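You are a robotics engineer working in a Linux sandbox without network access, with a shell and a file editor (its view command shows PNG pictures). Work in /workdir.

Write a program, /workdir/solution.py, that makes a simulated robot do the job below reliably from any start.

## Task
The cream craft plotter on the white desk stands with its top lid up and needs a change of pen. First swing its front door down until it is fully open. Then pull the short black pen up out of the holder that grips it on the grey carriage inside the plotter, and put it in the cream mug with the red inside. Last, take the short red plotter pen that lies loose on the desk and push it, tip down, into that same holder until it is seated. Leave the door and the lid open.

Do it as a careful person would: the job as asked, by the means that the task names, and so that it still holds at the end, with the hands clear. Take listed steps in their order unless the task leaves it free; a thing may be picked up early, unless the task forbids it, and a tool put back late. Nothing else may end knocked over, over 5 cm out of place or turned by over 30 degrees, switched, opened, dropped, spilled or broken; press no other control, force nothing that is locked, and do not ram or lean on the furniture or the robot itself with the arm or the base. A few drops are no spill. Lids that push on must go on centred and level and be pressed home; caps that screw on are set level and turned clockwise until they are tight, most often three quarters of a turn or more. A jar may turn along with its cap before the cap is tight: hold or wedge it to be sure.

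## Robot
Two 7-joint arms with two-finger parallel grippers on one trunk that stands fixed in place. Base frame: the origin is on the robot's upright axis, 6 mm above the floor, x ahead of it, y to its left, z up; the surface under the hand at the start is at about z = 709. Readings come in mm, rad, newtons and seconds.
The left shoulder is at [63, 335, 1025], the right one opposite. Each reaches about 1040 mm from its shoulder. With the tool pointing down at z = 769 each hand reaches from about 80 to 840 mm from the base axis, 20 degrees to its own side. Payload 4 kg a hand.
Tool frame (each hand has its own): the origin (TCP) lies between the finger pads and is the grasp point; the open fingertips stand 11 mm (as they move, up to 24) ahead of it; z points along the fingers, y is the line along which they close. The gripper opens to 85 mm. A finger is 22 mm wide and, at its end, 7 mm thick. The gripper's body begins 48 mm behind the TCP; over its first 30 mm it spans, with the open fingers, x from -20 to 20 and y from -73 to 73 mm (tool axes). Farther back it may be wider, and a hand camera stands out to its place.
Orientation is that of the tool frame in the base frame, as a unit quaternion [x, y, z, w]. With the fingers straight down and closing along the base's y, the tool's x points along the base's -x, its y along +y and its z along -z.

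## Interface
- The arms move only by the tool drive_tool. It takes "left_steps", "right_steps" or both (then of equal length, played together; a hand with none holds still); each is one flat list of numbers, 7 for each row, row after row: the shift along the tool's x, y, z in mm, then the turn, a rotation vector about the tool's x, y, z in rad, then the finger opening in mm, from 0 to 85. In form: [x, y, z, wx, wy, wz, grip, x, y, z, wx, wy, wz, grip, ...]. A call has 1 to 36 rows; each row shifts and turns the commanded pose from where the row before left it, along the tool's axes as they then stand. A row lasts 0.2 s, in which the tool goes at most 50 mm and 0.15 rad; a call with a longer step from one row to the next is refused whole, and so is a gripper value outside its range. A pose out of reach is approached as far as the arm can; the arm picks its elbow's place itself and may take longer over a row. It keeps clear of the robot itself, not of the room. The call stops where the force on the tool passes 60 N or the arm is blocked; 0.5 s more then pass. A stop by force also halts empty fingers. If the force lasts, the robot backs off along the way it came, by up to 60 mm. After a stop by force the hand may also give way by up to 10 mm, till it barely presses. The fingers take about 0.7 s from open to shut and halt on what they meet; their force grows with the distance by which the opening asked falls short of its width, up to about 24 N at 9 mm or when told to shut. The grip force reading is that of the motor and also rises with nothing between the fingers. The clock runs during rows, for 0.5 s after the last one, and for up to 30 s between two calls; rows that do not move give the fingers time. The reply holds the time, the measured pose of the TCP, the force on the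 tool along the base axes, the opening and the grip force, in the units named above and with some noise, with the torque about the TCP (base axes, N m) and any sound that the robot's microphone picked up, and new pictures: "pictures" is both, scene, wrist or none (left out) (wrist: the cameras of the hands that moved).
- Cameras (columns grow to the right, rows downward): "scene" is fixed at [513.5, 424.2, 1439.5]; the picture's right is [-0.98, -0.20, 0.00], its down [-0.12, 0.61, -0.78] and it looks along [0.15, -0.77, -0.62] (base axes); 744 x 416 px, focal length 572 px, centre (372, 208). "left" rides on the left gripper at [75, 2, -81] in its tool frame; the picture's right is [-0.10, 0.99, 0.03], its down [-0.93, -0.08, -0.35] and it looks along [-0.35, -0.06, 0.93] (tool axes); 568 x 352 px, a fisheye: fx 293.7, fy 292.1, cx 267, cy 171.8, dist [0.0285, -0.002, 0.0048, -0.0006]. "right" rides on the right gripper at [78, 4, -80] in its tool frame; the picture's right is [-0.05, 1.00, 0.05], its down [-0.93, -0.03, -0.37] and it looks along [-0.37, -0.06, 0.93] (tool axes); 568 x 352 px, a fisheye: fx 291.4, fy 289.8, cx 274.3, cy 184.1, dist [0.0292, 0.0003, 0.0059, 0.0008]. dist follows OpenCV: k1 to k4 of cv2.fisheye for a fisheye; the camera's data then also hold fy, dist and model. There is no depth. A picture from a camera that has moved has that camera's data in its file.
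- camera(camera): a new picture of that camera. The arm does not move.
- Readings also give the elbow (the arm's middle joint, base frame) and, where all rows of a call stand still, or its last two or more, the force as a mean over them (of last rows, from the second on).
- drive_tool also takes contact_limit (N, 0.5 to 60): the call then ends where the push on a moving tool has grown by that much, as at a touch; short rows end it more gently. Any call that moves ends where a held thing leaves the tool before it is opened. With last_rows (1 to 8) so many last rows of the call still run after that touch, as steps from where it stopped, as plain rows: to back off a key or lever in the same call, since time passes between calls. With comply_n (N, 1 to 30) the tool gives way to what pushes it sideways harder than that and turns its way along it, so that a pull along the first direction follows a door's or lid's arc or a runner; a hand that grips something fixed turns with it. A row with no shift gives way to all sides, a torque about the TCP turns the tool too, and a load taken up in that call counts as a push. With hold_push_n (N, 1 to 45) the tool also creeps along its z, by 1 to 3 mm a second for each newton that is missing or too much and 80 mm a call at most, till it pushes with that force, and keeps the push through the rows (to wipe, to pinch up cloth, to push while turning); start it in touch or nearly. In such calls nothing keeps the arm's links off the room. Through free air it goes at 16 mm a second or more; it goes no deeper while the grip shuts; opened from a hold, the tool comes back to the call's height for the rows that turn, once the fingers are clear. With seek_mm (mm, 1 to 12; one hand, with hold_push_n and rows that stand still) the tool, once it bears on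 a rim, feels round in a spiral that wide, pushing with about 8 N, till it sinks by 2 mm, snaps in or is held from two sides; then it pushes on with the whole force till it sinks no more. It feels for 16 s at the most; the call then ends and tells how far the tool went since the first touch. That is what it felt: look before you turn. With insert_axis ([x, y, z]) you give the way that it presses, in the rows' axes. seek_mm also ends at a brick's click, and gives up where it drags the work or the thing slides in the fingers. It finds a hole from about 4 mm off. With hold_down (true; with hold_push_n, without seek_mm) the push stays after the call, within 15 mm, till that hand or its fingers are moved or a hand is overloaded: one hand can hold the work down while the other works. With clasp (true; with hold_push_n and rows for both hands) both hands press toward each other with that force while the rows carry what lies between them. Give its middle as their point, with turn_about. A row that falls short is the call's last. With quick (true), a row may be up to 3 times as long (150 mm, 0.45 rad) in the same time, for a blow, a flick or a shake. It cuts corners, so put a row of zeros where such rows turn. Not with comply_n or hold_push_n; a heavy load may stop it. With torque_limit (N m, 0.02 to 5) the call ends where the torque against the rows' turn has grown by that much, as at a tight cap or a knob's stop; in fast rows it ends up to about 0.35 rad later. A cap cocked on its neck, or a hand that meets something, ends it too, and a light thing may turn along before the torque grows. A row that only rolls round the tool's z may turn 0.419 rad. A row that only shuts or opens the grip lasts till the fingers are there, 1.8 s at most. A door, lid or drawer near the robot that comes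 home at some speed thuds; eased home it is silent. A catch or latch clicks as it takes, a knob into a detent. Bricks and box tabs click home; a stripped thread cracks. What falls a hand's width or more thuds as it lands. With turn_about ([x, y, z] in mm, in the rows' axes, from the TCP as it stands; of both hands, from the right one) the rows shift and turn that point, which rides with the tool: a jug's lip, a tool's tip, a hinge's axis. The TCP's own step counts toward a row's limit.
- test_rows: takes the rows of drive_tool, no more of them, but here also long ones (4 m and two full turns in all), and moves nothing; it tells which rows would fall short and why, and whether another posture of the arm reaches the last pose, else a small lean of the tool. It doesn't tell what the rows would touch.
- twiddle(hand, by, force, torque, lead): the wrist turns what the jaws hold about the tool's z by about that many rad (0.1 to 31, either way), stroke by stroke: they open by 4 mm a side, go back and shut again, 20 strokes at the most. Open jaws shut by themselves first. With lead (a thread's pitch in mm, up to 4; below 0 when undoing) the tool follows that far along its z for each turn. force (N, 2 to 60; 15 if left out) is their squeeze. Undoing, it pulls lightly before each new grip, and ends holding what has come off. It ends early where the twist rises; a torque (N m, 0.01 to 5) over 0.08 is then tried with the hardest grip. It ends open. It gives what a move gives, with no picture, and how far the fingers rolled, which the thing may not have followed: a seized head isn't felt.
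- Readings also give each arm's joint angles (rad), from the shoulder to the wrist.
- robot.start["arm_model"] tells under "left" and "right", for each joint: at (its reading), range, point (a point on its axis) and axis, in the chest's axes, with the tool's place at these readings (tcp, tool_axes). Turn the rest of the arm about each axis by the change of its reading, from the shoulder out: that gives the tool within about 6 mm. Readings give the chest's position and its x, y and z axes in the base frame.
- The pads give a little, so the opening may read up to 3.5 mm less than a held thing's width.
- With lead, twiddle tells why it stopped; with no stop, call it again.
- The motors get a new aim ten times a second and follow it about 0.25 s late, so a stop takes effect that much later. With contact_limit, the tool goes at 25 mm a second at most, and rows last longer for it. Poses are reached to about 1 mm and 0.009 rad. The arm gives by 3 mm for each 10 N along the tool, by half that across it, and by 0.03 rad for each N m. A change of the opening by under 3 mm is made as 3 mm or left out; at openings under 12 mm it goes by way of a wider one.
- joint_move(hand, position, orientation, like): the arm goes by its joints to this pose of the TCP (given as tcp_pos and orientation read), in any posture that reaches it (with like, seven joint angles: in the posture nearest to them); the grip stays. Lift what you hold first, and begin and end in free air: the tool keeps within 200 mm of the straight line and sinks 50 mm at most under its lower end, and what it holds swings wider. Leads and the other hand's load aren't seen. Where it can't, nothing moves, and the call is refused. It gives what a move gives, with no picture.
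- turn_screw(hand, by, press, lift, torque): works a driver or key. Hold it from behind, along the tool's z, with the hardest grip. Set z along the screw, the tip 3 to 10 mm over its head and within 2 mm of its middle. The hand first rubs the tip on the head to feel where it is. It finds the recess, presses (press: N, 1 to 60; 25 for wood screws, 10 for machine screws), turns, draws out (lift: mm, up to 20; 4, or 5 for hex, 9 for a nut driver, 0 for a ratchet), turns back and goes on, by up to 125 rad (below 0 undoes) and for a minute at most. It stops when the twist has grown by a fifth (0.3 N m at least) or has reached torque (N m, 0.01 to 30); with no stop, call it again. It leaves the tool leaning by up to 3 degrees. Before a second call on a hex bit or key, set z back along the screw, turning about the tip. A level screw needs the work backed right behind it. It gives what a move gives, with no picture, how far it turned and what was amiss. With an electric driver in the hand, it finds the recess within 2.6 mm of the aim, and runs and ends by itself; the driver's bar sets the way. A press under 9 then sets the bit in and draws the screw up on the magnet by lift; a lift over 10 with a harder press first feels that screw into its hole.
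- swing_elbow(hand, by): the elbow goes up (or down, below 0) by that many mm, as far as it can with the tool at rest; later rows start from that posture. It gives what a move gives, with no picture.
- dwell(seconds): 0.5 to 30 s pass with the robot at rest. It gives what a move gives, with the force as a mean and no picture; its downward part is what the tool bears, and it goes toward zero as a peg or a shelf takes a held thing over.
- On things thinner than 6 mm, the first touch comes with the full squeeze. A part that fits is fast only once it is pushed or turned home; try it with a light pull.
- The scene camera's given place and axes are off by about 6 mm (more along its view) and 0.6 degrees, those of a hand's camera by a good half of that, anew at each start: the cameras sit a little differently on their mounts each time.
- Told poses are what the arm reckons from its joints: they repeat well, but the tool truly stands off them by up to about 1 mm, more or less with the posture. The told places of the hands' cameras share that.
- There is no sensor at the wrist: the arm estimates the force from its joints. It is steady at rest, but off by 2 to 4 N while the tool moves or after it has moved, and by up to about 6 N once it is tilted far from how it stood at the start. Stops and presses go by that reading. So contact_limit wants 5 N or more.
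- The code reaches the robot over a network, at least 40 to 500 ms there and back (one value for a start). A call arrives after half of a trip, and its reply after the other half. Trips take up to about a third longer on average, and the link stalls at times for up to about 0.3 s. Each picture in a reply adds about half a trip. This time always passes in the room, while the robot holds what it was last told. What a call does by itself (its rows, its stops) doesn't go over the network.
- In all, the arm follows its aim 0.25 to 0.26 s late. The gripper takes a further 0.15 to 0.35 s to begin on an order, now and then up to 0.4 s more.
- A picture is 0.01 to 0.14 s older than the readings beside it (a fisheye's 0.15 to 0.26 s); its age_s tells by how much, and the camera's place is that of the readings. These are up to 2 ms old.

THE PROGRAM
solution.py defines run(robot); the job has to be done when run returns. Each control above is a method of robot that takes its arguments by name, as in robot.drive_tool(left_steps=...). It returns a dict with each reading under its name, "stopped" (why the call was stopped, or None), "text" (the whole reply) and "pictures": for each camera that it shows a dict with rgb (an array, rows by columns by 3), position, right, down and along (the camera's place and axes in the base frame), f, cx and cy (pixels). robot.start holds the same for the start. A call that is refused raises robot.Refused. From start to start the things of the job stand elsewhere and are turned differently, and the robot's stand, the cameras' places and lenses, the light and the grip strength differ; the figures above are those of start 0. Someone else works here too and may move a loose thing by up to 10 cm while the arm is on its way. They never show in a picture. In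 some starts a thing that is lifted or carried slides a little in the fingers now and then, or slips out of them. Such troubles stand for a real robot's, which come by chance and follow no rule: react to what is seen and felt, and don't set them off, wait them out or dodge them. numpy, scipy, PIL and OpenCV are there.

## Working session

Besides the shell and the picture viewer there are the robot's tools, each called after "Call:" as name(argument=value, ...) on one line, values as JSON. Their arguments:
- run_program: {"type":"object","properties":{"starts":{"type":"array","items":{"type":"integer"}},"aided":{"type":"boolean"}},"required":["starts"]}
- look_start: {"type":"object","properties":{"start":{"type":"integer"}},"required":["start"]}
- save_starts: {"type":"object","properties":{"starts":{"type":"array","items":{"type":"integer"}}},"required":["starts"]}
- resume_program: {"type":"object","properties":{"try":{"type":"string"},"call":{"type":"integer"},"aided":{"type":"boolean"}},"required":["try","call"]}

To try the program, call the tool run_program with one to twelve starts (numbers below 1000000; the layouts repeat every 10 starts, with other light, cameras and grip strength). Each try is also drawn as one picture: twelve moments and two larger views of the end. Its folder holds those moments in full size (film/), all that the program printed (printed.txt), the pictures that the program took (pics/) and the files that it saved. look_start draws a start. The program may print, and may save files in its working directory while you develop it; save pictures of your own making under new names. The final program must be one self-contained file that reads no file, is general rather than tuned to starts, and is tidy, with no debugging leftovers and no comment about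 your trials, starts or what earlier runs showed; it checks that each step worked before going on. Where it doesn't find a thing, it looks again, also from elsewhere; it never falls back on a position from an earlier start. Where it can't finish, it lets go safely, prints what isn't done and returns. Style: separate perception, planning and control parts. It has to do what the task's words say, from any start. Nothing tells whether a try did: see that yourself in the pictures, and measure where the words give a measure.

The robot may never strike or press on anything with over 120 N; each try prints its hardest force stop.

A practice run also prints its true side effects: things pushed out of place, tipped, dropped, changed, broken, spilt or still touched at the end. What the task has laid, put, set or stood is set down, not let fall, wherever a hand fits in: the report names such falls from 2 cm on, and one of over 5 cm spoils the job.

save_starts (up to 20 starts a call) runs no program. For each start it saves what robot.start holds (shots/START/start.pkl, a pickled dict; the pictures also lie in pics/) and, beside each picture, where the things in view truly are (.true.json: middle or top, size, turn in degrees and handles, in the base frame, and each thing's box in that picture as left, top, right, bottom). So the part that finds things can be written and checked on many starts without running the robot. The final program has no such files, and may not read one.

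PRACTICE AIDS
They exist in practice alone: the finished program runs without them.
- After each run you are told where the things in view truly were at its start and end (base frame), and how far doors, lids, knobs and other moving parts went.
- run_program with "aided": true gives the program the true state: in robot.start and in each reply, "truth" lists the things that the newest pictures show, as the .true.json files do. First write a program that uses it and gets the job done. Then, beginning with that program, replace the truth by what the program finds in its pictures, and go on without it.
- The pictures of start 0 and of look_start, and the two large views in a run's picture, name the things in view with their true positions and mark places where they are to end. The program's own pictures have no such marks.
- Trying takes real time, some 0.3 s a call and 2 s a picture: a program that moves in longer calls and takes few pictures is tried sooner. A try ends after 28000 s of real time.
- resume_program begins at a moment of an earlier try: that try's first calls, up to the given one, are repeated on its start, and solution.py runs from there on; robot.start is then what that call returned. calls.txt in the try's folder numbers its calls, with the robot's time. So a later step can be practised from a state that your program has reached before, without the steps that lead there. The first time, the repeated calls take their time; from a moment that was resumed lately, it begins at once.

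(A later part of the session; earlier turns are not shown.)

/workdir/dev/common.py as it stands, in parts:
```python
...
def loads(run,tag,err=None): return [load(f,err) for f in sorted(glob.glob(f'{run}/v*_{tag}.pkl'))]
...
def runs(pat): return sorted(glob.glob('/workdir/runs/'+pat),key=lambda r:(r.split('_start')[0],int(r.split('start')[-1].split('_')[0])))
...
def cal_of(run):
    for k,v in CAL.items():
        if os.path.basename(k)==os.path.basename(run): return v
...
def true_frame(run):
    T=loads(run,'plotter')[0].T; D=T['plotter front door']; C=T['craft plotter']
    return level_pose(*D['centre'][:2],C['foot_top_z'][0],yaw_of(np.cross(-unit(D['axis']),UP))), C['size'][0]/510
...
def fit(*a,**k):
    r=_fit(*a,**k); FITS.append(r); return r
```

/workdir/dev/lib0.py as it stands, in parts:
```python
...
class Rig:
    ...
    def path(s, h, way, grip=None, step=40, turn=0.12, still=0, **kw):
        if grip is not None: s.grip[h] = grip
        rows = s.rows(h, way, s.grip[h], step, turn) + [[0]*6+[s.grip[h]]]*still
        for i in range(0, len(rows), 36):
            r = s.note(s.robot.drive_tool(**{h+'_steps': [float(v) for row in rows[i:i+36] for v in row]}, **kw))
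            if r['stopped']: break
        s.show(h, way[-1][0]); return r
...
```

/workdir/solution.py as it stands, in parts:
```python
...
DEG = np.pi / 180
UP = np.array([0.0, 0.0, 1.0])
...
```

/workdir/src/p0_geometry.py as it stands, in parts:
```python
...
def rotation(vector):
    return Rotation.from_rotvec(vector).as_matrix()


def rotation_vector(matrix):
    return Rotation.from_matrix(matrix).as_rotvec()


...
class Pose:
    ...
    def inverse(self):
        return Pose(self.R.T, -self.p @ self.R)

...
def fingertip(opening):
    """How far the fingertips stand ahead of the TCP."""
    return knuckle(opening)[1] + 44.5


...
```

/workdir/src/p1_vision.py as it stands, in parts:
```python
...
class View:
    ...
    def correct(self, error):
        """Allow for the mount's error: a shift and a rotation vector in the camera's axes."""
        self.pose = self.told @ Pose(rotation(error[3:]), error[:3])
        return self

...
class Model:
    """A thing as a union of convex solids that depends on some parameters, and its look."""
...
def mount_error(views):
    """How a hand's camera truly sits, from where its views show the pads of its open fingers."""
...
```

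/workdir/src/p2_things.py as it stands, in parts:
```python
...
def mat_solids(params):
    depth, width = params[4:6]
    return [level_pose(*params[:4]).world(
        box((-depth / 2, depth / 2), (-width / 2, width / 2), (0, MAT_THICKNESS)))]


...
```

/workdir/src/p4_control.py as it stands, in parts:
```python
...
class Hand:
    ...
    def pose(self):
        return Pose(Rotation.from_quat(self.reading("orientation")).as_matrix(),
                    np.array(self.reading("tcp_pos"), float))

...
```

```bash
cd /workdir
cat > dev/t_cal.py <<'E'
exec(open('/workdir/dev/common.py').read())
for run in runs('007_*'):
    V=[v for v in loads(run,'*') if v.cam=='left']; err=cal_of(run)[1]; m=V[0].tool.inverse()@V[0].told
    e=mount_error(V[2:6]); d=m@Pose(rotation(e[3:]),e[:3])@Pose(rotation(err[3:]),err[:3]).inverse()@m.inverse()
    print(run[-1],d.p,rotation_vector(d.R)/DEG)
    if run[-1] in '15':
      for v in V:
        mm=m.inverse()@v.tool.inverse()@v.told; v.correct(err)
        F,s=true_frame(run); T=v.T; out=''
        mp=cal_of(run)[0]; M=Model(lambda q:[mat_solids(mp)[0]+v.pose.R[:,:2]@q],greenness,.1,spacing=6)
        q,on=fit([v],M,np.zeros(2),[9,9],(8,4,2)); out+=f'mat {q} {on:.2f}'
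        print('   ',os.path.basename(v.file),mm.p,rotation_vector(mm.R)/DEG,out,v.d['pic']['age_s'])
E
python3 dev/t_cal.py
```

```text
0 [-0.1   0.14  0.02] [0.11 0.11 0.09]
1 [-0.15 -0.03  0.14] [-0.05 -0.   -0.1 ]
    v003_survey.pkl [0. 0. 0.] [-0. -0. -0.] mat [0.45 0.02] 1.00 0.217
    v005_survey.pkl [-0.15  0.29 -0.01] [ 0.08 -0.03 -0.01] mat [0.28 0.22] 1.00 0.207
    v007_survey.pkl [ 0.07 -0.09  0.37] [ 0.05 -0.07 -0.  ] mat [ 0.3  -0.04] 1.00 0.202
    v009_survey.pkl [-0.28 -0.26 -0.09] [ 0.12 -0.06  0.04] mat [-0.33 -0.28] 1.00 0.203
    v011_survey.pkl [-0.17 -0.2   0.29] [ 0.05 -0.05  0.02] mat [-0.06  0.61] 1.00 0.201
    v013_plotter.pkl [-0.03  0.17  0.04] [ 0.15 -0.15  0.  ] mat [-1.77  0.44] 1.00 0.204
    v018_open.pkl [0.03 0.02 0.35] [ 0.13 -0.11  0.06] mat [-0.92 -0.38] 0.22 0.213
    v020_pen.pkl [-0.19 -0.03  0.03] [ 0.03 -0.05  0.01] mat [-0.78 -0.03] 0.42 0.206
    v022_pen.pkl [-0.22 -0.26 -0.02] [ 0.08 -0.12 -0.05] mat [-0.45 -0.62] 0.00 0.202
    v024_pen.pkl [0.09 0.07 0.19] [ 0.11 -0.15  0.05] mat [0.49 0.75] 0.19 0.218
    v026_pen.pkl [ 0.44 -0.42  0.12] [ 0.02 -0.01  0.04] mat [ 0.12 -0.64] 0.21 0.206
    v029_mug.pkl [-0.54 -0.1   0.37] [ 0.16 -0.02  0.01] mat [-0.25 -0.16] 0.66 0.21
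    v031_mug.pkl [ 0.03  0.1  -0.45] [0.09 0.   0.05] mat [0.24 0.03] 0.65 0.188
    v033_red.pkl [-0.02 -0.16 -0.24] [ 0.07 -0.01 -0.01] mat [ 1.2  -0.36] 0.87 0.203
    v035_red.pkl [-0.02 -0.05  0.3 ] [0.01 0.03 0.01] mat [0. 0.] 0.00 0.202
    v037_red.pkl [ 0.13 -0.22 -0.12] [-0.02  0.    0.05] mat [0. 0.] 0.00 0.202
2 [-0.08  0.04  0.04] [-0.03  0.21 -0.  ]
4 [-0.01 -0.05  0.  ] [-0.01  0.08  0.14]
5 [-0.1  -0.07  0.12] [-0.22  0.29 -0.06]
    v003_survey.pkl [ 0.  0. -0.] [ 0. -0.  0.] mat [0.37 0.76] 1.00 0.224
    v005_survey.pkl [-0.59 -0.23  0.15] [-0.02 -0.08 -0.03] mat [-0.64  0.08] 1.00 0.196
    v007_survey.pkl [-0.56 -0.35  0.23] [ 0.15 -0.21 -0.07] mat [-0.91 -0.45] 1.00 0.203
    v009_survey.pkl [-0.18 -0.22  0.14] [0.2  0.02 0.09] mat [-0.05 -2.27] 1.00 0.202
    v011_survey.pkl [-0.4  -0.44  0.52] [ 0.09 -0.06  0.07] mat [0.94 0.12] 1.00 0.215
    v013_plotter.pkl [-0.58  0.05  0.27] [ 0.1  -0.11  0.09] mat [0.5  0.36] 1.00 0.195
    v018_open.pkl [-0.66 -0.2   0.31] [ 0.14 -0.13  0.04] mat [-0.68 -0.22] 0.34 0.212
    v020_pen.pkl [ 0.19 -0.54 -0.01] [ 0.12 -0.07  0.03] mat [ 1.76 -0.6 ] 0.17 0.211
    v022_pen.pkl [-0.41 -0.29  0.35] [ 0.08 -0.08  0.08] mat [0.02 0.02] 0.00 0.222
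    v024_pen.pkl [-0.3  -0.11  0.55] [ 0.14 -0.08  0.09] mat [0. 0.] 0.00 0.194
    v026_pen.pkl [-0.39 -0.35  0.02] [ 0.14 -0.18  0.02] mat [0. 0.] 0.00 0.209
    v029_mug.pkl [-0.77 -0.12  0.32] [ 0.1  -0.08  0.04] mat [-0.78  1.53] 0.61 0.196
    v031_mug.pkl [-0.74 -0.45  0.3 ] [ 0.06 -0.08 -0.02] mat [-1.36  1.04] 0.70 0.198
    v033_red.pkl [-0.75 -0.3   0.02] [ 0.16 -0.08  0.05] mat [-1.88  0.16] 0.77 0.208
    v035_red.pkl [-0.21 -0.17  0.48] [ 0.23  0.   -0.04] mat [-0.19 -2.01] 1.00 0.215
    v037_red.pkl [-0.73 -0.22  0.42] [0.23 0.09 0.01] mat [0. 0.] 0.00 0.202
6 [-0.2  -0.06  0.31] [ 0.05 -0.01  0.  ]
7 [-0.15  0.05 -0.03] [ 0.1   0.1  -0.09]
8 [-0.08 -0.01 -0.09] [ 0.04  0.06 -0.  ]
```

```bash
cd /workdir && ls && ls src dev runs && wc -l src/*.py && cat src/p0_geometry.py
```

```text
__pycache__
dev
pics
runs
shots
solution.py
src
start0
dev:
all_left.png
all_right.png
all_scene.png
build.sh
bundle.py
cal.pkl
cam.py
collect.py
common.py
door1.py
door2.py
g1.py
g2.py
g3.py
grip.py
hooks.py
layouts.pkl
lib0.py
mont.py
o.png
t.py
t_all.py
t_cal.py
t_pads.py
t_pen.py
t_plotter.py
tab.py

runs:
002_start1
003_start3
004_start3
005_start3
007_start0
007_start1
007_start2
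007_start4
007_start5
007_start6
007_start7
007_start8
008_start8
009_start8
010_start8
011_start8

src:
p0_geometry.py
p1_vision.py
p2_things.py
p3_planning.py
p4_control.py
  143 src/p0_geometry.py
  267 src/p1_vision.py
  300 src/p2_things.py
   44 src/p3_planning.py
   87 src/p4_control.py
  841 total
"""Change the pen of a craft plotter with a two-armed robot.

The parts are: geometry, perception, planning, control and the job itself.
Lengths are in mm, angles in rad and forces in N, in the base frame unless said otherwise.
"""
import copy
import functools
import itertools
from dataclasses import dataclass, replace

import cv2
import numpy as np
from scipy.optimize import least_squares
from scipy.spatial.transform import Rotation

# ======================================================================================
# Geometry
# ======================================================================================

DEG = np.pi / 180
UP = np.array([0.0, 0.0, 1.0])


class Failure(Exception):
    """A step of the job can't be done."""


def unit(v):
    v = np.asarray(v, float)
    return v / (np.linalg.norm(v, axis=-1, keepdims=True) + 1e-12)


def wrap(angle):
    return (angle + np.pi) % (2 * np.pi) - np.pi


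def heading(yaw):
    return np.array([np.cos(yaw), np.sin(yaw), 0.0])


def yaw_of(v):
    return np.arctan2(v[1], v[0])


def rotation(vector):
    return Rotation.from_rotvec(vector).as_matrix()


def rotation_vector(matrix):
    return Rotation.from_matrix(matrix).as_rotvec()


def swing(a, b):
    """The smallest rotation, as a vector, that takes direction a to direction b."""
    axis = np.cross(a, b)
    return unit(axis) * np.arctan2(np.linalg.norm(axis), a @ b)


def axes(z, x):
    """Right-handed axes with the given z, and with x as near as can be to the given x."""
    z = unit(z)
    x = unit(x - z * (z @ x))
    return np.column_stack([x, np.cross(z, x), z])


def aim(yaw, dip, roll=0.0):
    """Tool axes with the fingers toward yaw, dip below level; unrolled, the camera is on top."""
    ahead = heading(yaw)
    upright = axes(ahead * np.cos(dip) - UP * np.sin(dip), ahead * np.sin(dip) + UP * np.cos(dip))
    return upright @ rotation(UP * roll)


@dataclass(frozen=True)
class Pose:
    R: np.ndarray
    p: np.ndarray

    def world(self, points):
        return np.asarray(points, float) @ self.R.T + self.p

    def local(self, points):
        return (np.asarray(points, float) - self.p) @ self.R

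    def shifted(self, by):
        return Pose(self.R, self.p + by)

    def inverse(self):
        return Pose(self.R.T, -self.p @ self.R)

    def __matmul__(self, other):
        return Pose(self.R @ other.R, self.world(other.p))


def level_pose(x, y, z, yaw):
    return Pose(rotation(UP * yaw), np.array([x, y, z], float))


def placing(R, tool_point, place):
    """The pose with axes R that brings a point given in the tool frame to a place."""
    return Pose(R, place - R @ np.asarray(tool_point, float))


def box(xs, ys, zs):
    return np.array(list(itertools.product(xs, ys, zs)), float)


def ring(radius, z, count=24):
    t = np.arange(count) * 2 * np.pi / count
    return np.column_stack([radius * np.cos(t), radius * np.sin(t), np.full(count, z)])


def lathed(*profile):
    """A solid of revolution about z, from pairs of a radius and a height."""
    return np.vstack([ring(radius, z) for radius, z in profile])


def knuckle(opening):
    """The y and z, in the tool frame, of the joint that carries a finger."""
    y = opening / 2 + 7.5
    return y, np.sqrt(57.5**2 - (y - 13.2) ** 2) - 77.5


def fingertip(opening):
    """How far the fingertips stand ahead of the TCP."""
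    return knuckle(opening)[1] + 44.5


def finger_solids(opening):
    """The two pads and then their links, as convex solids in the tool frame."""
    y, z = knuckle(opening)

    def link(half_width, radius, *joints):
        return np.vstack([ring(radius, x, 8)[:, [2, 0, 1]] + [0, *joint]
                          for x in (-half_width, half_width) for joint in joints])

    side = [box((-11, 11), (y - 7.5, y - 1), (z + 7, fingertip(opening))),
            link(7.5, 2, (y + 2, z + 35), (y + 2, z), (y + 7, z)),
            link(7.5, 6, (y, z), (y + 18, z - 6.5)),
            link(19.5, 6, (y, z), (13.2, -77.5)),
            link(13.5, 6, (y + 18, z - 6.5), (57 + opening / 17, -64 - opening / 3.6))]
    return [solid * [1, sign, 1] for solid in side for sign in (1, -1)]
```

```bash
cd /workdir && cat src/p1_vision.py
```

```text
# ======================================================================================
# Perception: cameras and outline fitting
# ======================================================================================


class View:
    """One picture with its camera's pose and lens; tool and opening are those of its hand."""

    def __init__(self, picture, tool=None, opening=None):
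        u, _, vt = np.linalg.svd(np.column_stack([picture[k] for k in ("right", "down", "along")]))
        self.told = self.pose = Pose(u @ vt, np.array(picture["position"], float))
        self.tool, self.opening = tool, opening
        self.rgb = cv2.GaussianBlur(np.asarray(picture["rgb"], np.float32), (0, 0), 0.7)
        self.focal = np.array([picture["f"], picture.get("fy", picture["f"])], float)
        self.centre = np.array([picture["cx"], picture["cy"]], float)
        self.angles = np.linspace(0, 1.45, 1500)
        if picture.get("model") == "fisheye":
            self.radii = self.angles * np.polyval([*picture["dist"][::-1], 1], self.angles**2)
        else:
            self.radii = np.tan(self.angles)
        self.channels = {}

    def correct(self, error):
        """Allow for the mount's error: a shift and a rotation vector in the camera's axes."""
        self.pose = self.told @ Pose(rotation(error[3:]), error[:3])
        return self

    def project(self, points):
        q = self.pose.local(points)
        off_axis = np.hypot(q[..., 0], q[..., 1]) + 1e-9
        radius = np.interp(np.arctan2(off_axis, q[..., 2]), self.angles, self.radii)
        return q[..., :2] * (radius / off_axis)[..., None] * self.focal + self.centre

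    def shows(self, pixels, margin=2):
        size = np.array(self.rgb.shape[1::-1])
        return np.all((pixels >= margin) & (pixels <= size - 1 - margin), axis=-1)

    def sample(self, channel, pixels):
        """A channel's values at pixels, an array of rows by columns by 2."""
        if channel not in self.channels:
            self.channels[channel] = channel(self.rgb).astype(np.float32)
        return cv2.remap(self.channels[channel], pixels.astype(np.float32), None,
                         cv2.INTER_LINEAR, borderMode=cv2.BORDER_REPLICATE)


def greenness(rgb):
    """High on the blue-green of the cutting mat, low on greys, cream and yellow-green."""
    r, g, b = np.moveaxis(rgb, -1, 0)
    return np.minimum(np.minimum(g - r, 3 * (b - r) + 0.2 * g), 6 * (g - b) + 0.3 * g) / (g + 15)


def redness(rgb):
    """High on pure red, low on pink, orange, brown and everything pale."""
    r, g, b = np.moveaxis(rgb, -1, 0)
    return (r - np.maximum(g, b)) / (r + 20)


def red_excess(rgb):
    return (rgb[..., 0] - rgb[..., 1:].mean(-1)) / 150


def lightness(rgb):
    return np.sqrt(rgb.mean(-1) / 40)


def brightness(rgb):
    """Low on black alone: strong colours count as bright."""
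    return np.sqrt(rgb.max(-1) / 40)


def paleness(rgb):
    """High on white and cream, low on black and on strong colours."""
    return np.sqrt(rgb.min(-1) / 40)


class Cone:
    """The directions in which an eye sees a convex solid.

    A solid of two vertices is a lone edge, with its inside on the right as seen.
    """

    def __init__(self, eye, solid):
        self.eye = eye
        rays = unit(solid - eye)
        flat = rays @ axes(rays.mean(0), np.array([0.61, 0.7, 0.37]))
        flat = flat[:, :2] / np.maximum(flat[:, 2:], 0.02)
        self.first = cv2.convexHull((1000 * flat).astype(np.float32), returnPoints=False)[:, 0]
        self.second = np.roll(self.first, -1)
        if len(solid) == 2:
            self.first, self.second = np.array([[0], [1]])
        sides = np.cross(rays[self.second], rays[self.first])
        self.spans = np.arctan2(np.linalg.norm(sides, axis=1),
                                np.sum(rays[self.first] * rays[self.second], axis=1))
        self.outward = unit(sides)

    def covers(self, points, margin=0.0):
        inside = np.all(unit(points - self.eye) @ self.outward.T < margin, axis=-1)
        return inside & (len(self.outward) > 1)


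def in_sight(view, points, hiders=(), margin=0.012):
    """Which points the view shows, clear of its own fingers and of the hiding solids."""
    hiders = list(hiders)
    if view.tool is not None:
        hiders += [view.tool.world(solid) for solid in finger_solids(view.opening)]
    seen = view.shows(view.project(points))
    for solid in hiders:
        seen &= ~Cone(view.pose.p, solid).covers(points, margin)
    return seen


@dataclass
class Model:
    """A thing as a union of convex solids that depends on some parameters, and its look."""
    solids: object        # parameters -> list of vertex arrays
    channel: object       # rgb -> the values in which the thing stands out
    contrast: float       # the least step at its outline, below 0 if it is the darker side
    hiders: tuple = ()    # solids that may stand before it
    spacing: float = 3.0  # pixels between the points of its outline


class Outline:
    """Points along the outline of a model in one view, tied to the model's vertices."""

    def __init__(self, view, model, params):
        self.view, self.model = view, model
        solids = model.solids(params)
        vertices = np.vstack(solids)
        cones = [Cone(view.pose.p, solid) for solid in solids]
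        parts, base = [], 0
        for solid, cone in zip(solids, cones):
            ends = np.cumsum(cone.spans)
            at = np.arange(0.001, ends[-1], model.spacing / view.focal[0])
            side = np.searchsorted(ends, at)
            share = (ends[side] - at) / (cone.spans[side] + 1e-12)
            mix = np.zeros((len(at), len(vertices)))
            mix[np.arange(len(at)), base + cone.first[side]] = share
            mix[np.arange(len(at)), base + cone.second[side]] = 1 - share
            outer = np.ones(len(at), bool)
            for other in cones:
                if other is not cone:
                    outer &= ~other.covers(mix @ vertices, 0.004)
            parts.append((mix[outer], cone.outward[side][outer]))
            base += len(solid)
        mix, outward = (np.vstack(column) for column in zip(*parts))
        points = mix @ vertices
        seen = in_sight(view, points, model.hiders)
        self.mix, self.points = mix[seen], points[seen]
        self.normals = unit(view.project(self.points + outward[seen]) - view.project(self.points))
        self.share_in_sight = seen.sum() / max(len(seen), 1)

    def agreement(self, shifts, width):
        """For each shift of the model, the mean step across its outline, from -1 to 1."""
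        pixels = self.view.project(self.points + shifts[:, None])
        inside, outside = (self.view.sample(self.model.channel, pixels + side * self.normals)
                           for side in (-width, width))
        step = np.tanh((inside - outside) / (4 * self.model.contrast))
        return np.mean(step * self.view.shows(pixels), axis=1)

    def snap(self, reach):
        """Find the best edge within reach pixels of each point, and how far to trust it."""
        blur = max(0.7, reach / 8)
        offsets = np.arange(-reach - 3, reach + 3.1, 0.5)
        pixels = self.view.project(self.points)
        across = pixels[:, None] + offsets[:, None] * self.normals[:, None]
        along = (self.normals[:, ::-1] * [1, -1])[:, None]
        profile = np.mean([self.view.sample(self.model.channel, across + k * along)
                           for k in (-1, 0, 1)], axis=0)
        profile = cv2.GaussianBlur(profile, (0, 1), 2 * blur)
        step = -np.gradient(profile, 0.5, axis=1) * (2.5 + 2 * blur) / self.model.contrast
        peak = (step >= np.roll(step, 1, 1)) & (step > np.roll(step, -1, 1))
        nearness = np.exp(-((offsets / reach) ** 2)) * (abs(offsets) <= reach)
        merit = np.sqrt(np.maximum(step, 0)) * peak * nearness
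        rows, best = np.arange(len(step)), np.clip(merit.argmax(1), 1, len(offsets) - 2)
        low, top, high = (step[rows, best + k] for k in (-1, 0, 1))
        fine = np.clip((high - low) / (2 * (2 * top - low - high) + 1e-9), -1, 1)
        self.edges = pixels + (offsets[best] + 0.5 * fine)[:, None] * self.normals
        self.trust = np.clip(top / 2, 0, 1) * (merit[rows, best] > 0)

    def misses(self, vertices):
        return np.sum((self.view.project(self.mix @ vertices) - self.edges) * self.normals, axis=1)


def outlines(views, model, params):
    found = [Outline(view, model, params) for view in views]
    return [outline for outline in found if len(outline.points) > 4]


def search(views, model, params, shifts, width):
    """How well the model's outline agrees with the views, for each of the shifts."""
    scores = [outline.agreement(shifts, width) for outline in outlines(views, model, params)]
    return np.sum(scores, axis=0) / len(views) + np.zeros(len(shifts))


def fit(views, model, guess, spread, reaches, prior=None):
    """Move the parameters until the model's outline lies on the edges in the views.

    The spread tells how far each parameter may be from its prior value, which is the guess
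    unless given. Edges are sought within each of the reaches in turn, in pixels. Blur lets a
    thing seem larger or smaller all round, so the width of that halo is fitted too.
    Returns the parameters and the share of the outline that lies on an edge.
    """
    prior = np.append(guess if prior is None else prior, 0.0)
    spread = np.append(np.maximum(spread, 1e-6), 1.0)
    scaled = (np.append(guess, 0.0) - prior) / spread

    def misses(x):
        params = prior + x * spread
        vertices = np.vstack(model.solids(params[:-1]))
        return np.concatenate([outline.misses(vertices) for outline in found]) + params[-1]

    def residuals(x):
        miss = misses(x) / (reach / 4)
        return np.concatenate([trust * np.sign(miss) * np.sqrt(np.log1p(miss**2)), 2 * x])

    for reach in reaches:
        found = outlines(views, model, (prior + scaled * spread)[:-1])
        if not found:
            return np.array(guess, float), 0.0
        for outline in found:
            outline.snap(reach)
        trust = np.concatenate([outline.trust for outline in found])
        scaled = least_squares(residuals, scaled, method="lm", max_nfev=15 * len(scaled)).x
    on_edge = (abs(misses(scaled)) < 1.5) & (trust >= 0.5)
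    return (prior + scaled * spread)[:-1], float(on_edge.mean())


def lattice(xs, ys, zs, step):
    """Points that fill the given ranges."""
    return box(*[np.arange(low, high + step / 2, step) for low, high in (xs, ys, zs)])


def level_grid(centre, reach, step):
    """A level square of points round a centre, as rows by columns by 3."""
    x, y = np.meshgrid(*[np.arange(-reach, reach + step / 2, step)] * 2)
    return np.stack([x, y, np.zeros_like(x)], axis=-1) + centre


def patches(mask, least):
    """The connected parts of a mask that have at least so many cells, largest first."""
    count, labels, stats, _ = cv2.connectedComponentsWithStats(mask.astype(np.uint8))
    order = sorted(range(1, count), key=lambda i: -stats[i, cv2.CC_STAT_AREA])
    return [labels == i for i in order if stats[i, cv2.CC_STAT_AREA] >= least]


def mount_error(views):
    """How a hand's camera truly sits, from where its views show the pads of its open fingers."""
    own = [copy.copy(view) for view in views]
    for view in own:
        view.pose, view.tool = view.tool.inverse() @ view.told, None
    mount, opening = own[0].pose, np.mean([view.opening for view in views])
    y, z = knuckle(opening)
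    pad = np.vstack([box((-10.8, 10.8), (y - 7.2, y - 5.6), (z + 7.2, z + 41.5)),
                     box((-7.8, 7.8), (y - 7.2, y - 5.6), [z + 44.5])])

    def seeming_pads(error):
        move = mount @ Pose(rotation(error[3:]), error[:3]).inverse() @ mount.inverse()
        return [move.world(pad * [1, side, 1]) for side in (1, -1)]

    model = Model(seeming_pads, brightness, -0.05, tuple(finger_solids(opening)[4:]))
    shifts = lattice((-10, 10), (-10, 10), (-10, 10), 1.0)
    shift = shifts[search(own, model, np.zeros(6), -shifts @ mount.R.T, 2).argmax()]
    error, on_edge = fit(own, model, np.append(shift, np.zeros(3)), [3.5] * 3 + [0.006] * 3,
                         reaches=(4, 3, 2, 2), prior=np.zeros(6))
    return error if on_edge > 0.5 else None
```

```bash
cd /workdir && cat src/p2_things.py
```

```text
# ======================================================================================
# Perception: the things of the job
# ======================================================================================

MAT_THICKNESS = 2.0


@dataclass(frozen=True)
class Mat:
    """The cutting mat before the plotter. Its frame is on the desk, x pointing to the wall."""
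    frame: Pose
    depth: float
    width: float

    @property
    def params(self):
        return np.array([*self.frame.p, yaw_of(self.frame.R[:, 0]), self.depth, self.width])


def mat_solids(params):
    depth, width = params[4:6]
    return [level_pose(*params[:4]).world(
        box((-depth / 2, depth / 2), (-width / 2, width / 2), (0, MAT_THICKNESS)))]


def find_mat(views):
    """Find the mat at the height at which the views agree best on where it is green."""
    best = (0.0, None, None)
    for height in np.arange(620.0, 801.0, 10.0):
        grid = level_grid(np.array([650.0, 100.0, height]), 640, 8.0)
        pixels = [view.project(grid) for view in views]
        votes = sum((view.sample(greenness, at) > 0.2) & view.shows(at)
                    for view, at in zip(views, pixels))
        for patch in patches(votes > 0, 400)[:1]:
            if votes[patch].mean() > best[0]:
                best = (votes[patch].mean(), grid[patch], height)
    if best[1] is None:
        return None
    corners = cv2.boxPoints(cv2.minAreaRect(best[1][:, :2].astype(np.float32)))
    short, long = sorted((corners[1] - corners[0], corners[2] - corners[1]), key=np.linalg.norm)
    middle = corners.mean(0)
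    guess = [*middle, best[2], yaw_of(short * np.sign(short @ middle)),
             np.linalg.norm(short), np.linalg.norm(long)]
    params, _ = fit(views, Model(mat_solids, greenness, 0.1, spacing=6), guess,
                    [40, 40, 30, 0.2, 40, 40], reaches=(24, 16, 12))
    plausible = 180 < params[4] < 370 and 1.1 * params[4] < params[5] < 540
    return Mat(level_pose(*params[:4]), *params[4:]) if plausible else None


def refine_mat(views, mat):
    params, on_edge = fit(views, Model(mat_solids, greenness, 0.1, spacing=6), mat.params,
                          [30, 30, 30, 0.1, 30, 30], reaches=(24, 16, 8, 4, 2, 2))
    return Mat(level_pose(*params[:4]), *params[4:]) if on_edge > 0.6 else None


@dataclass(frozen=True)
class Plotter:
    """The plotter. Its frame is on the desk under the middle of the door, x pointing inward."""
    frame: Pose
    scale: np.ndarray
    door_angle: float

    HINGE = 19.0
    DOOR_TOP = 118.0
    BAY_END = 176.4
    TOP = 129.0
    FULLY_OPEN = 88 * DEG
    HOLDER_HOME = (61.0, -128.5, 69.3)

    @staticmethod
    def of(params):
        return Plotter(level_pose(*params[:4]), params[4] + np.array([params[5], 0, params[6]]),
                       params[7])

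    @staticmethod
    def behind(mat):
        """A first guess: the shut plotter along the mat's far edge."""
        return Plotter(mat.frame @ level_pose(mat.depth / 2 + 20, -20, 0, 0), np.ones(3), 0.0)

    @property
    def yaw(self):
        return yaw_of(self.frame.R[:, 0])

    @property
    def params(self):
        depth, width, height = self.scale
        return np.array([*self.frame.p, self.yaw, width, depth - width, height - width,
                         self.door_angle])

    def at(self, points):
        """Where points of a plotter of nominal size are on this one."""
        return self.frame.world(np.asarray(points, float) * self.scale)

    def on_door(self, points, angle):
        """Where points that turn with the door are, when it is open by an angle."""
        hinge = self.HINGE * UP
        return self.at(Pose(rotation([0, -angle, 0]), hinge).world(points - hinge))


def plotter_solids(params):
    """The door, the raised lid and two edges of the right housing, all lighter than beside."""
    plotter = Plotter.of(params)
    width = (2.6 - Plotter.BAY_END, Plotter.BAY_END - 2.6)
    door = box((-2.3, 3.1), width, (15.5, Plotter.DOOR_TOP))
    lid = np.vstack([box((x, x + 6), width, [z]) for x, z in ((125.3, 125.8), (130.3, 257))])
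    foot, corner, back = plotter.at([[x, -Plotter.BAY_END, z]
                                     for x, z in ((-4, 25), (-4, Plotter.TOP), (125, Plotter.TOP))])
    return [plotter.on_door(door, plotter.door_angle), plotter.at(lid),
            np.array([foot, corner]), np.array([corner, back])]


def find_plotter(views, expected, size_known):
    """Find the plotter near where it is expected, and how far its door is open."""
    model = Model(plotter_solids, lightness, 0.04, spacing=6)
    shifts = lattice((-60, 60), (-60, 60), (0, 0), 4.0)
    tries = []
    for turn, angle in itertools.product(np.arange(-8, 9, 2) * DEG, np.arange(0, 89, 11) * DEG):
        params = replace(expected, door_angle=angle).params
        params[3] += turn
        scores = search(views, replace(model, spacing=16), params, shifts, 4)
        params[:3] += shifts[scores.argmax()]
        tries.append((scores.max(), params))
    size_spread = [0.002] * 3 if size_known else [0.1, 0.01, 0.01]
    params, on_edge = fit(views, model, max(tries, key=lambda one: one[0])[1],
                          [20, 20, 0.3, 0.1, *size_spread, 0.2], reaches=(14, 8, 4, 2, 2))
    return Plotter.of(params) if on_edge > 0.65 else None


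@dataclass(frozen=True)
class Pen:
    """A plotter pen by its middle, where the collar is, and the direction of its tip."""
    middle: np.ndarray
    direction: np.ndarray
    scale: float

    RADIUS = 5.2
    COLLAR = 8.3

    @property
    def half_length(self):
        return 41.0 * self.scale

    @property
    def tip(self):
        return self.middle + self.half_length * self.direction

    def carried(self, pose):
        """The pen, given in the frame of a pose, in the frame outside it."""
        return Pen(pose.world(self.middle), pose.R @ self.direction, self.scale)

    def solids(self):
        """The rear part, the collar and the front part."""
        frame = Pose(axes(self.direction, np.array([0.61, 0.37, 0.7])), self.middle)
        parts = (lathed((self.RADIUS, -41), (self.RADIUS, -3.5)),
                 lathed((self.COLLAR, -3.5), (self.COLLAR, 0.3)),
                 lathed((self.RADIUS, 0.3), (self.RADIUS, 28), (0.6, 41)))
        return [frame.world(part * self.scale) for part in parts]


@dataclass(frozen=True)
class Ink:
    """How a pen of one colour stands out."""
    name: str
    channel: object
    contrast: float


BLACK = Ink("black", brightness, -0.04)
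RED = Ink("red", red_excess, 0.04)


def carriage_solids(plotter, holder):
    """The dark slider beside the holder, and the pale bar that sticks out of it to the front."""
    frame = Pose(plotter.frame.R, holder)
    return [frame.world(solid * plotter.scale) for solid in (
        box((-10.7, 10.7), (-35.4, -10.7), (-11, 15.8)), box((-50, -13), (-33, -16), (-5, 9)))]


def find_holder(views, plotter):
    """The middle of the pen holder's mouth, wherever the carriage and its slider stand."""
    home = plotter.at(Plotter.HOLDER_HOME)

    def dark_parts(holder):
        y = plotter.frame.local(holder)[1] / plotter.scale[1]
        return [carriage_solids(plotter, holder)[0],
                plotter.at(box((117, 130), (y - 40, y - 13.6), (45, 104.5)))]

    def model_at(holder):
        pen = Pen(holder, -UP, plotter.scale[1])
        return Model(dark_parts, brightness, -0.04,
                     (carriage_solids(plotter, holder)[1], *pen.solids()[:2]))

    tries = []
    for travel in range(0, 281, 20):
        start = home + travel * plotter.frame.R[:, 1]
        shifts = lattice((-10, 10), (-10, 10), (0, 0), 2.0) @ plotter.frame.R.T
        scores = search(views, model_at(start), start, shifts, 3)
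        tries.append((scores.max(), start + shifts[scores.argmax()]))
    holder = max(tries, key=lambda one: one[0])[1]
    slid = [holder + by * plotter.frame.R[:, 0] for by in range(-36, 37, 3)]
    holder = max(slid, key=lambda one: search(views, model_at(one), one, np.zeros((1, 3)), 3)[0])
    holder, on_edge = fit(views, model_at(holder), holder, [6, 6, 0.7], reaches=(6, 4, 2, 2))
    return holder if on_edge > 0.5 else None


def find_holder_pen(views, plotter, holder, ink):
    """The pen of this colour that stands in the holder, however deep."""
    def solids(middle):
        return Pen(middle, -UP, plotter.scale[1]).solids()[:2]

    model = Model(solids, ink.channel, ink.contrast, spacing=2)
    shifts = lattice((-2, 2), (-2, 2), (-2, 36 if ink is RED else 20), 1.0)
    guess = holder + shifts[search(views, model, holder, shifts, 2).argmax()]
    middle, on_edge = fit(views, model, guess, [2, 2, 5], reaches=(4, 3, 2, 2))
    shaft = middle + np.linspace(8, 34, 10)[None, :, None] * UP
    red = np.median([view.sample(redness, view.project(shaft)) for view in views]) > 0.25
    return Pen(middle, -UP, plotter.scale[1]) if on_edge > 0.55 and red == (ink is RED) else None


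def lying_pen(params):
    x, y, z, yaw, dip, scale = params
    return Pen(np.array([x, y, z]), aim(yaw, dip)[:, 2], scale)


def pen_shapes(view, ink, centre, reach):
    """The middle and the yaw of each patch round a centre that could be a lying pen."""
    grid = level_grid(centre, reach, 1.5)
    pixels = view.project(grid)
    mask = view.sample(redness, pixels) > 0.25
    if ink is BLACK:
        level = view.sample(brightness, pixels)
        mask = ~mask & (level < 0.78 * cv2.morphologyEx(level, cv2.MORPH_CLOSE, np.ones((17, 17))))
        mask = cv2.morphologyEx(mask.astype(np.uint8), cv2.MORPH_OPEN, np.ones((3, 3))) > 0
    mask = (mask & view.shows(pixels)).astype(np.uint8)
    for patch in patches(cv2.morphologyEx(mask, cv2.MORPH_CLOSE, np.ones((3, 3))), 130):
        points = grid[patch]
        variances, directions = np.linalg.eigh(np.cov(points[:, :2].T))
        width, length = np.sqrt(12 * variances)
        if 35 < length < 115 and width < min(32, length / 2):
            yield points.mean(0), yaw_of(directions[:, 1])


def find_lying_pen(views, ink, centre, reach, scale):
    """The pen that lies within reach of a centre, at about its height."""
    model = Model(lambda params: lying_pen(params).solids(), ink.channel, ink.contrast, spacing=2)
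    shapes = [shape for view in views for shape in pen_shapes(view, ink, centre, reach)]
    shifts = lattice((-20, 20), (-20, 20), (-2, 26), 2.0)
    tries = []
    for (middle, yaw), flip in itertools.product(shapes, (0, np.pi)):
        params = np.array([*middle, yaw + flip, 4 * DEG, scale])
        scores = search(views, replace(model, spacing=5), params, shifts, 2)
        params[:3] += shifts[scores.argmax()]
        tries.append((scores.max(), params))
    found = []
    for _, guess in sorted(tries, key=lambda one: -one[0])[:6]:
        params, on_edge = fit(views, model, guess, [10, 10, 5, 0.3, 0.02, 0.02], (6, 4, 2, 2))
        score = search(views, model, params, np.zeros((1, 3)), 1.5)[0]
        if on_edge > 0.75 and score > 0.35:
            found.append((on_edge + score, lying_pen(params)))
    return max(found, key=lambda one: one[0])[1] if found else None


def confirm_lying_pen(view, ink, pen):
    """The pen's exact place in a close view, or None if it no longer lies there."""
    model = Model(lambda params: lying_pen(params).solids(), ink.channel, ink.contrast, spacing=2)
    guess = np.array([*pen.middle, yaw_of(pen.direction), -np.arcsin(pen.direction[2]), pen.scale])
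    params, on_edge = fit([view], model, guess, [3, 3, 0.2, 0.05, 0.002, 0.003], (6, 4, 2, 2))
    stayed = on_edge > 0.65 and np.linalg.norm(params[:3] - pen.middle) < 5
    return lying_pen(params) if stayed else None


@dataclass(frozen=True)
class Mug:
    """The mug by the middle and the inner radius of its mouth."""
    mouth: np.ndarray
    radius: float

    FLOOR = 9.0


def find_mug(views, centre, reach, known=None):
    """The mug whose mouth is within reach of a centre: a wide red disc in a pale rim."""
    model = Model(lambda params: [ring(params[3], 0, 48) + params[:3]], paleness, -0.12)
    grid = level_grid(centre, reach, 4.0)
    rises = (0, 0) if known else (-16, 16)
    shifts = lattice((-28, 28), (-28, 28), rises, 4.0)
    spread = [20, 20, 0.2, 0.2] if known else [20, 20, 10, 5]
    found = []
    for view in views:
        pixels = view.project(grid)
        for patch in patches((view.sample(redness, pixels) > 0.25) & view.shows(pixels), 40)[:4]:
            guess = np.append(grid[patch].mean(0), known.radius if known else 42.0)
            guess[:3] += shifts[search(views, model, guess, shifts, 5).argmax()]
            params, on_edge = fit(views, model, guess, spread, reaches=(12, 8, 4, 2))
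            score = search(views, model, params, np.zeros((1, 3)), 2)[0]
            if on_edge > 0.85 and 37 < params[3] < 54 and abs(params[2] - centre[2]) < 25:
                found.append((score, Mug(params[:3], params[3])))
    return max(found, key=lambda one: one[0])[1] if found else None
```

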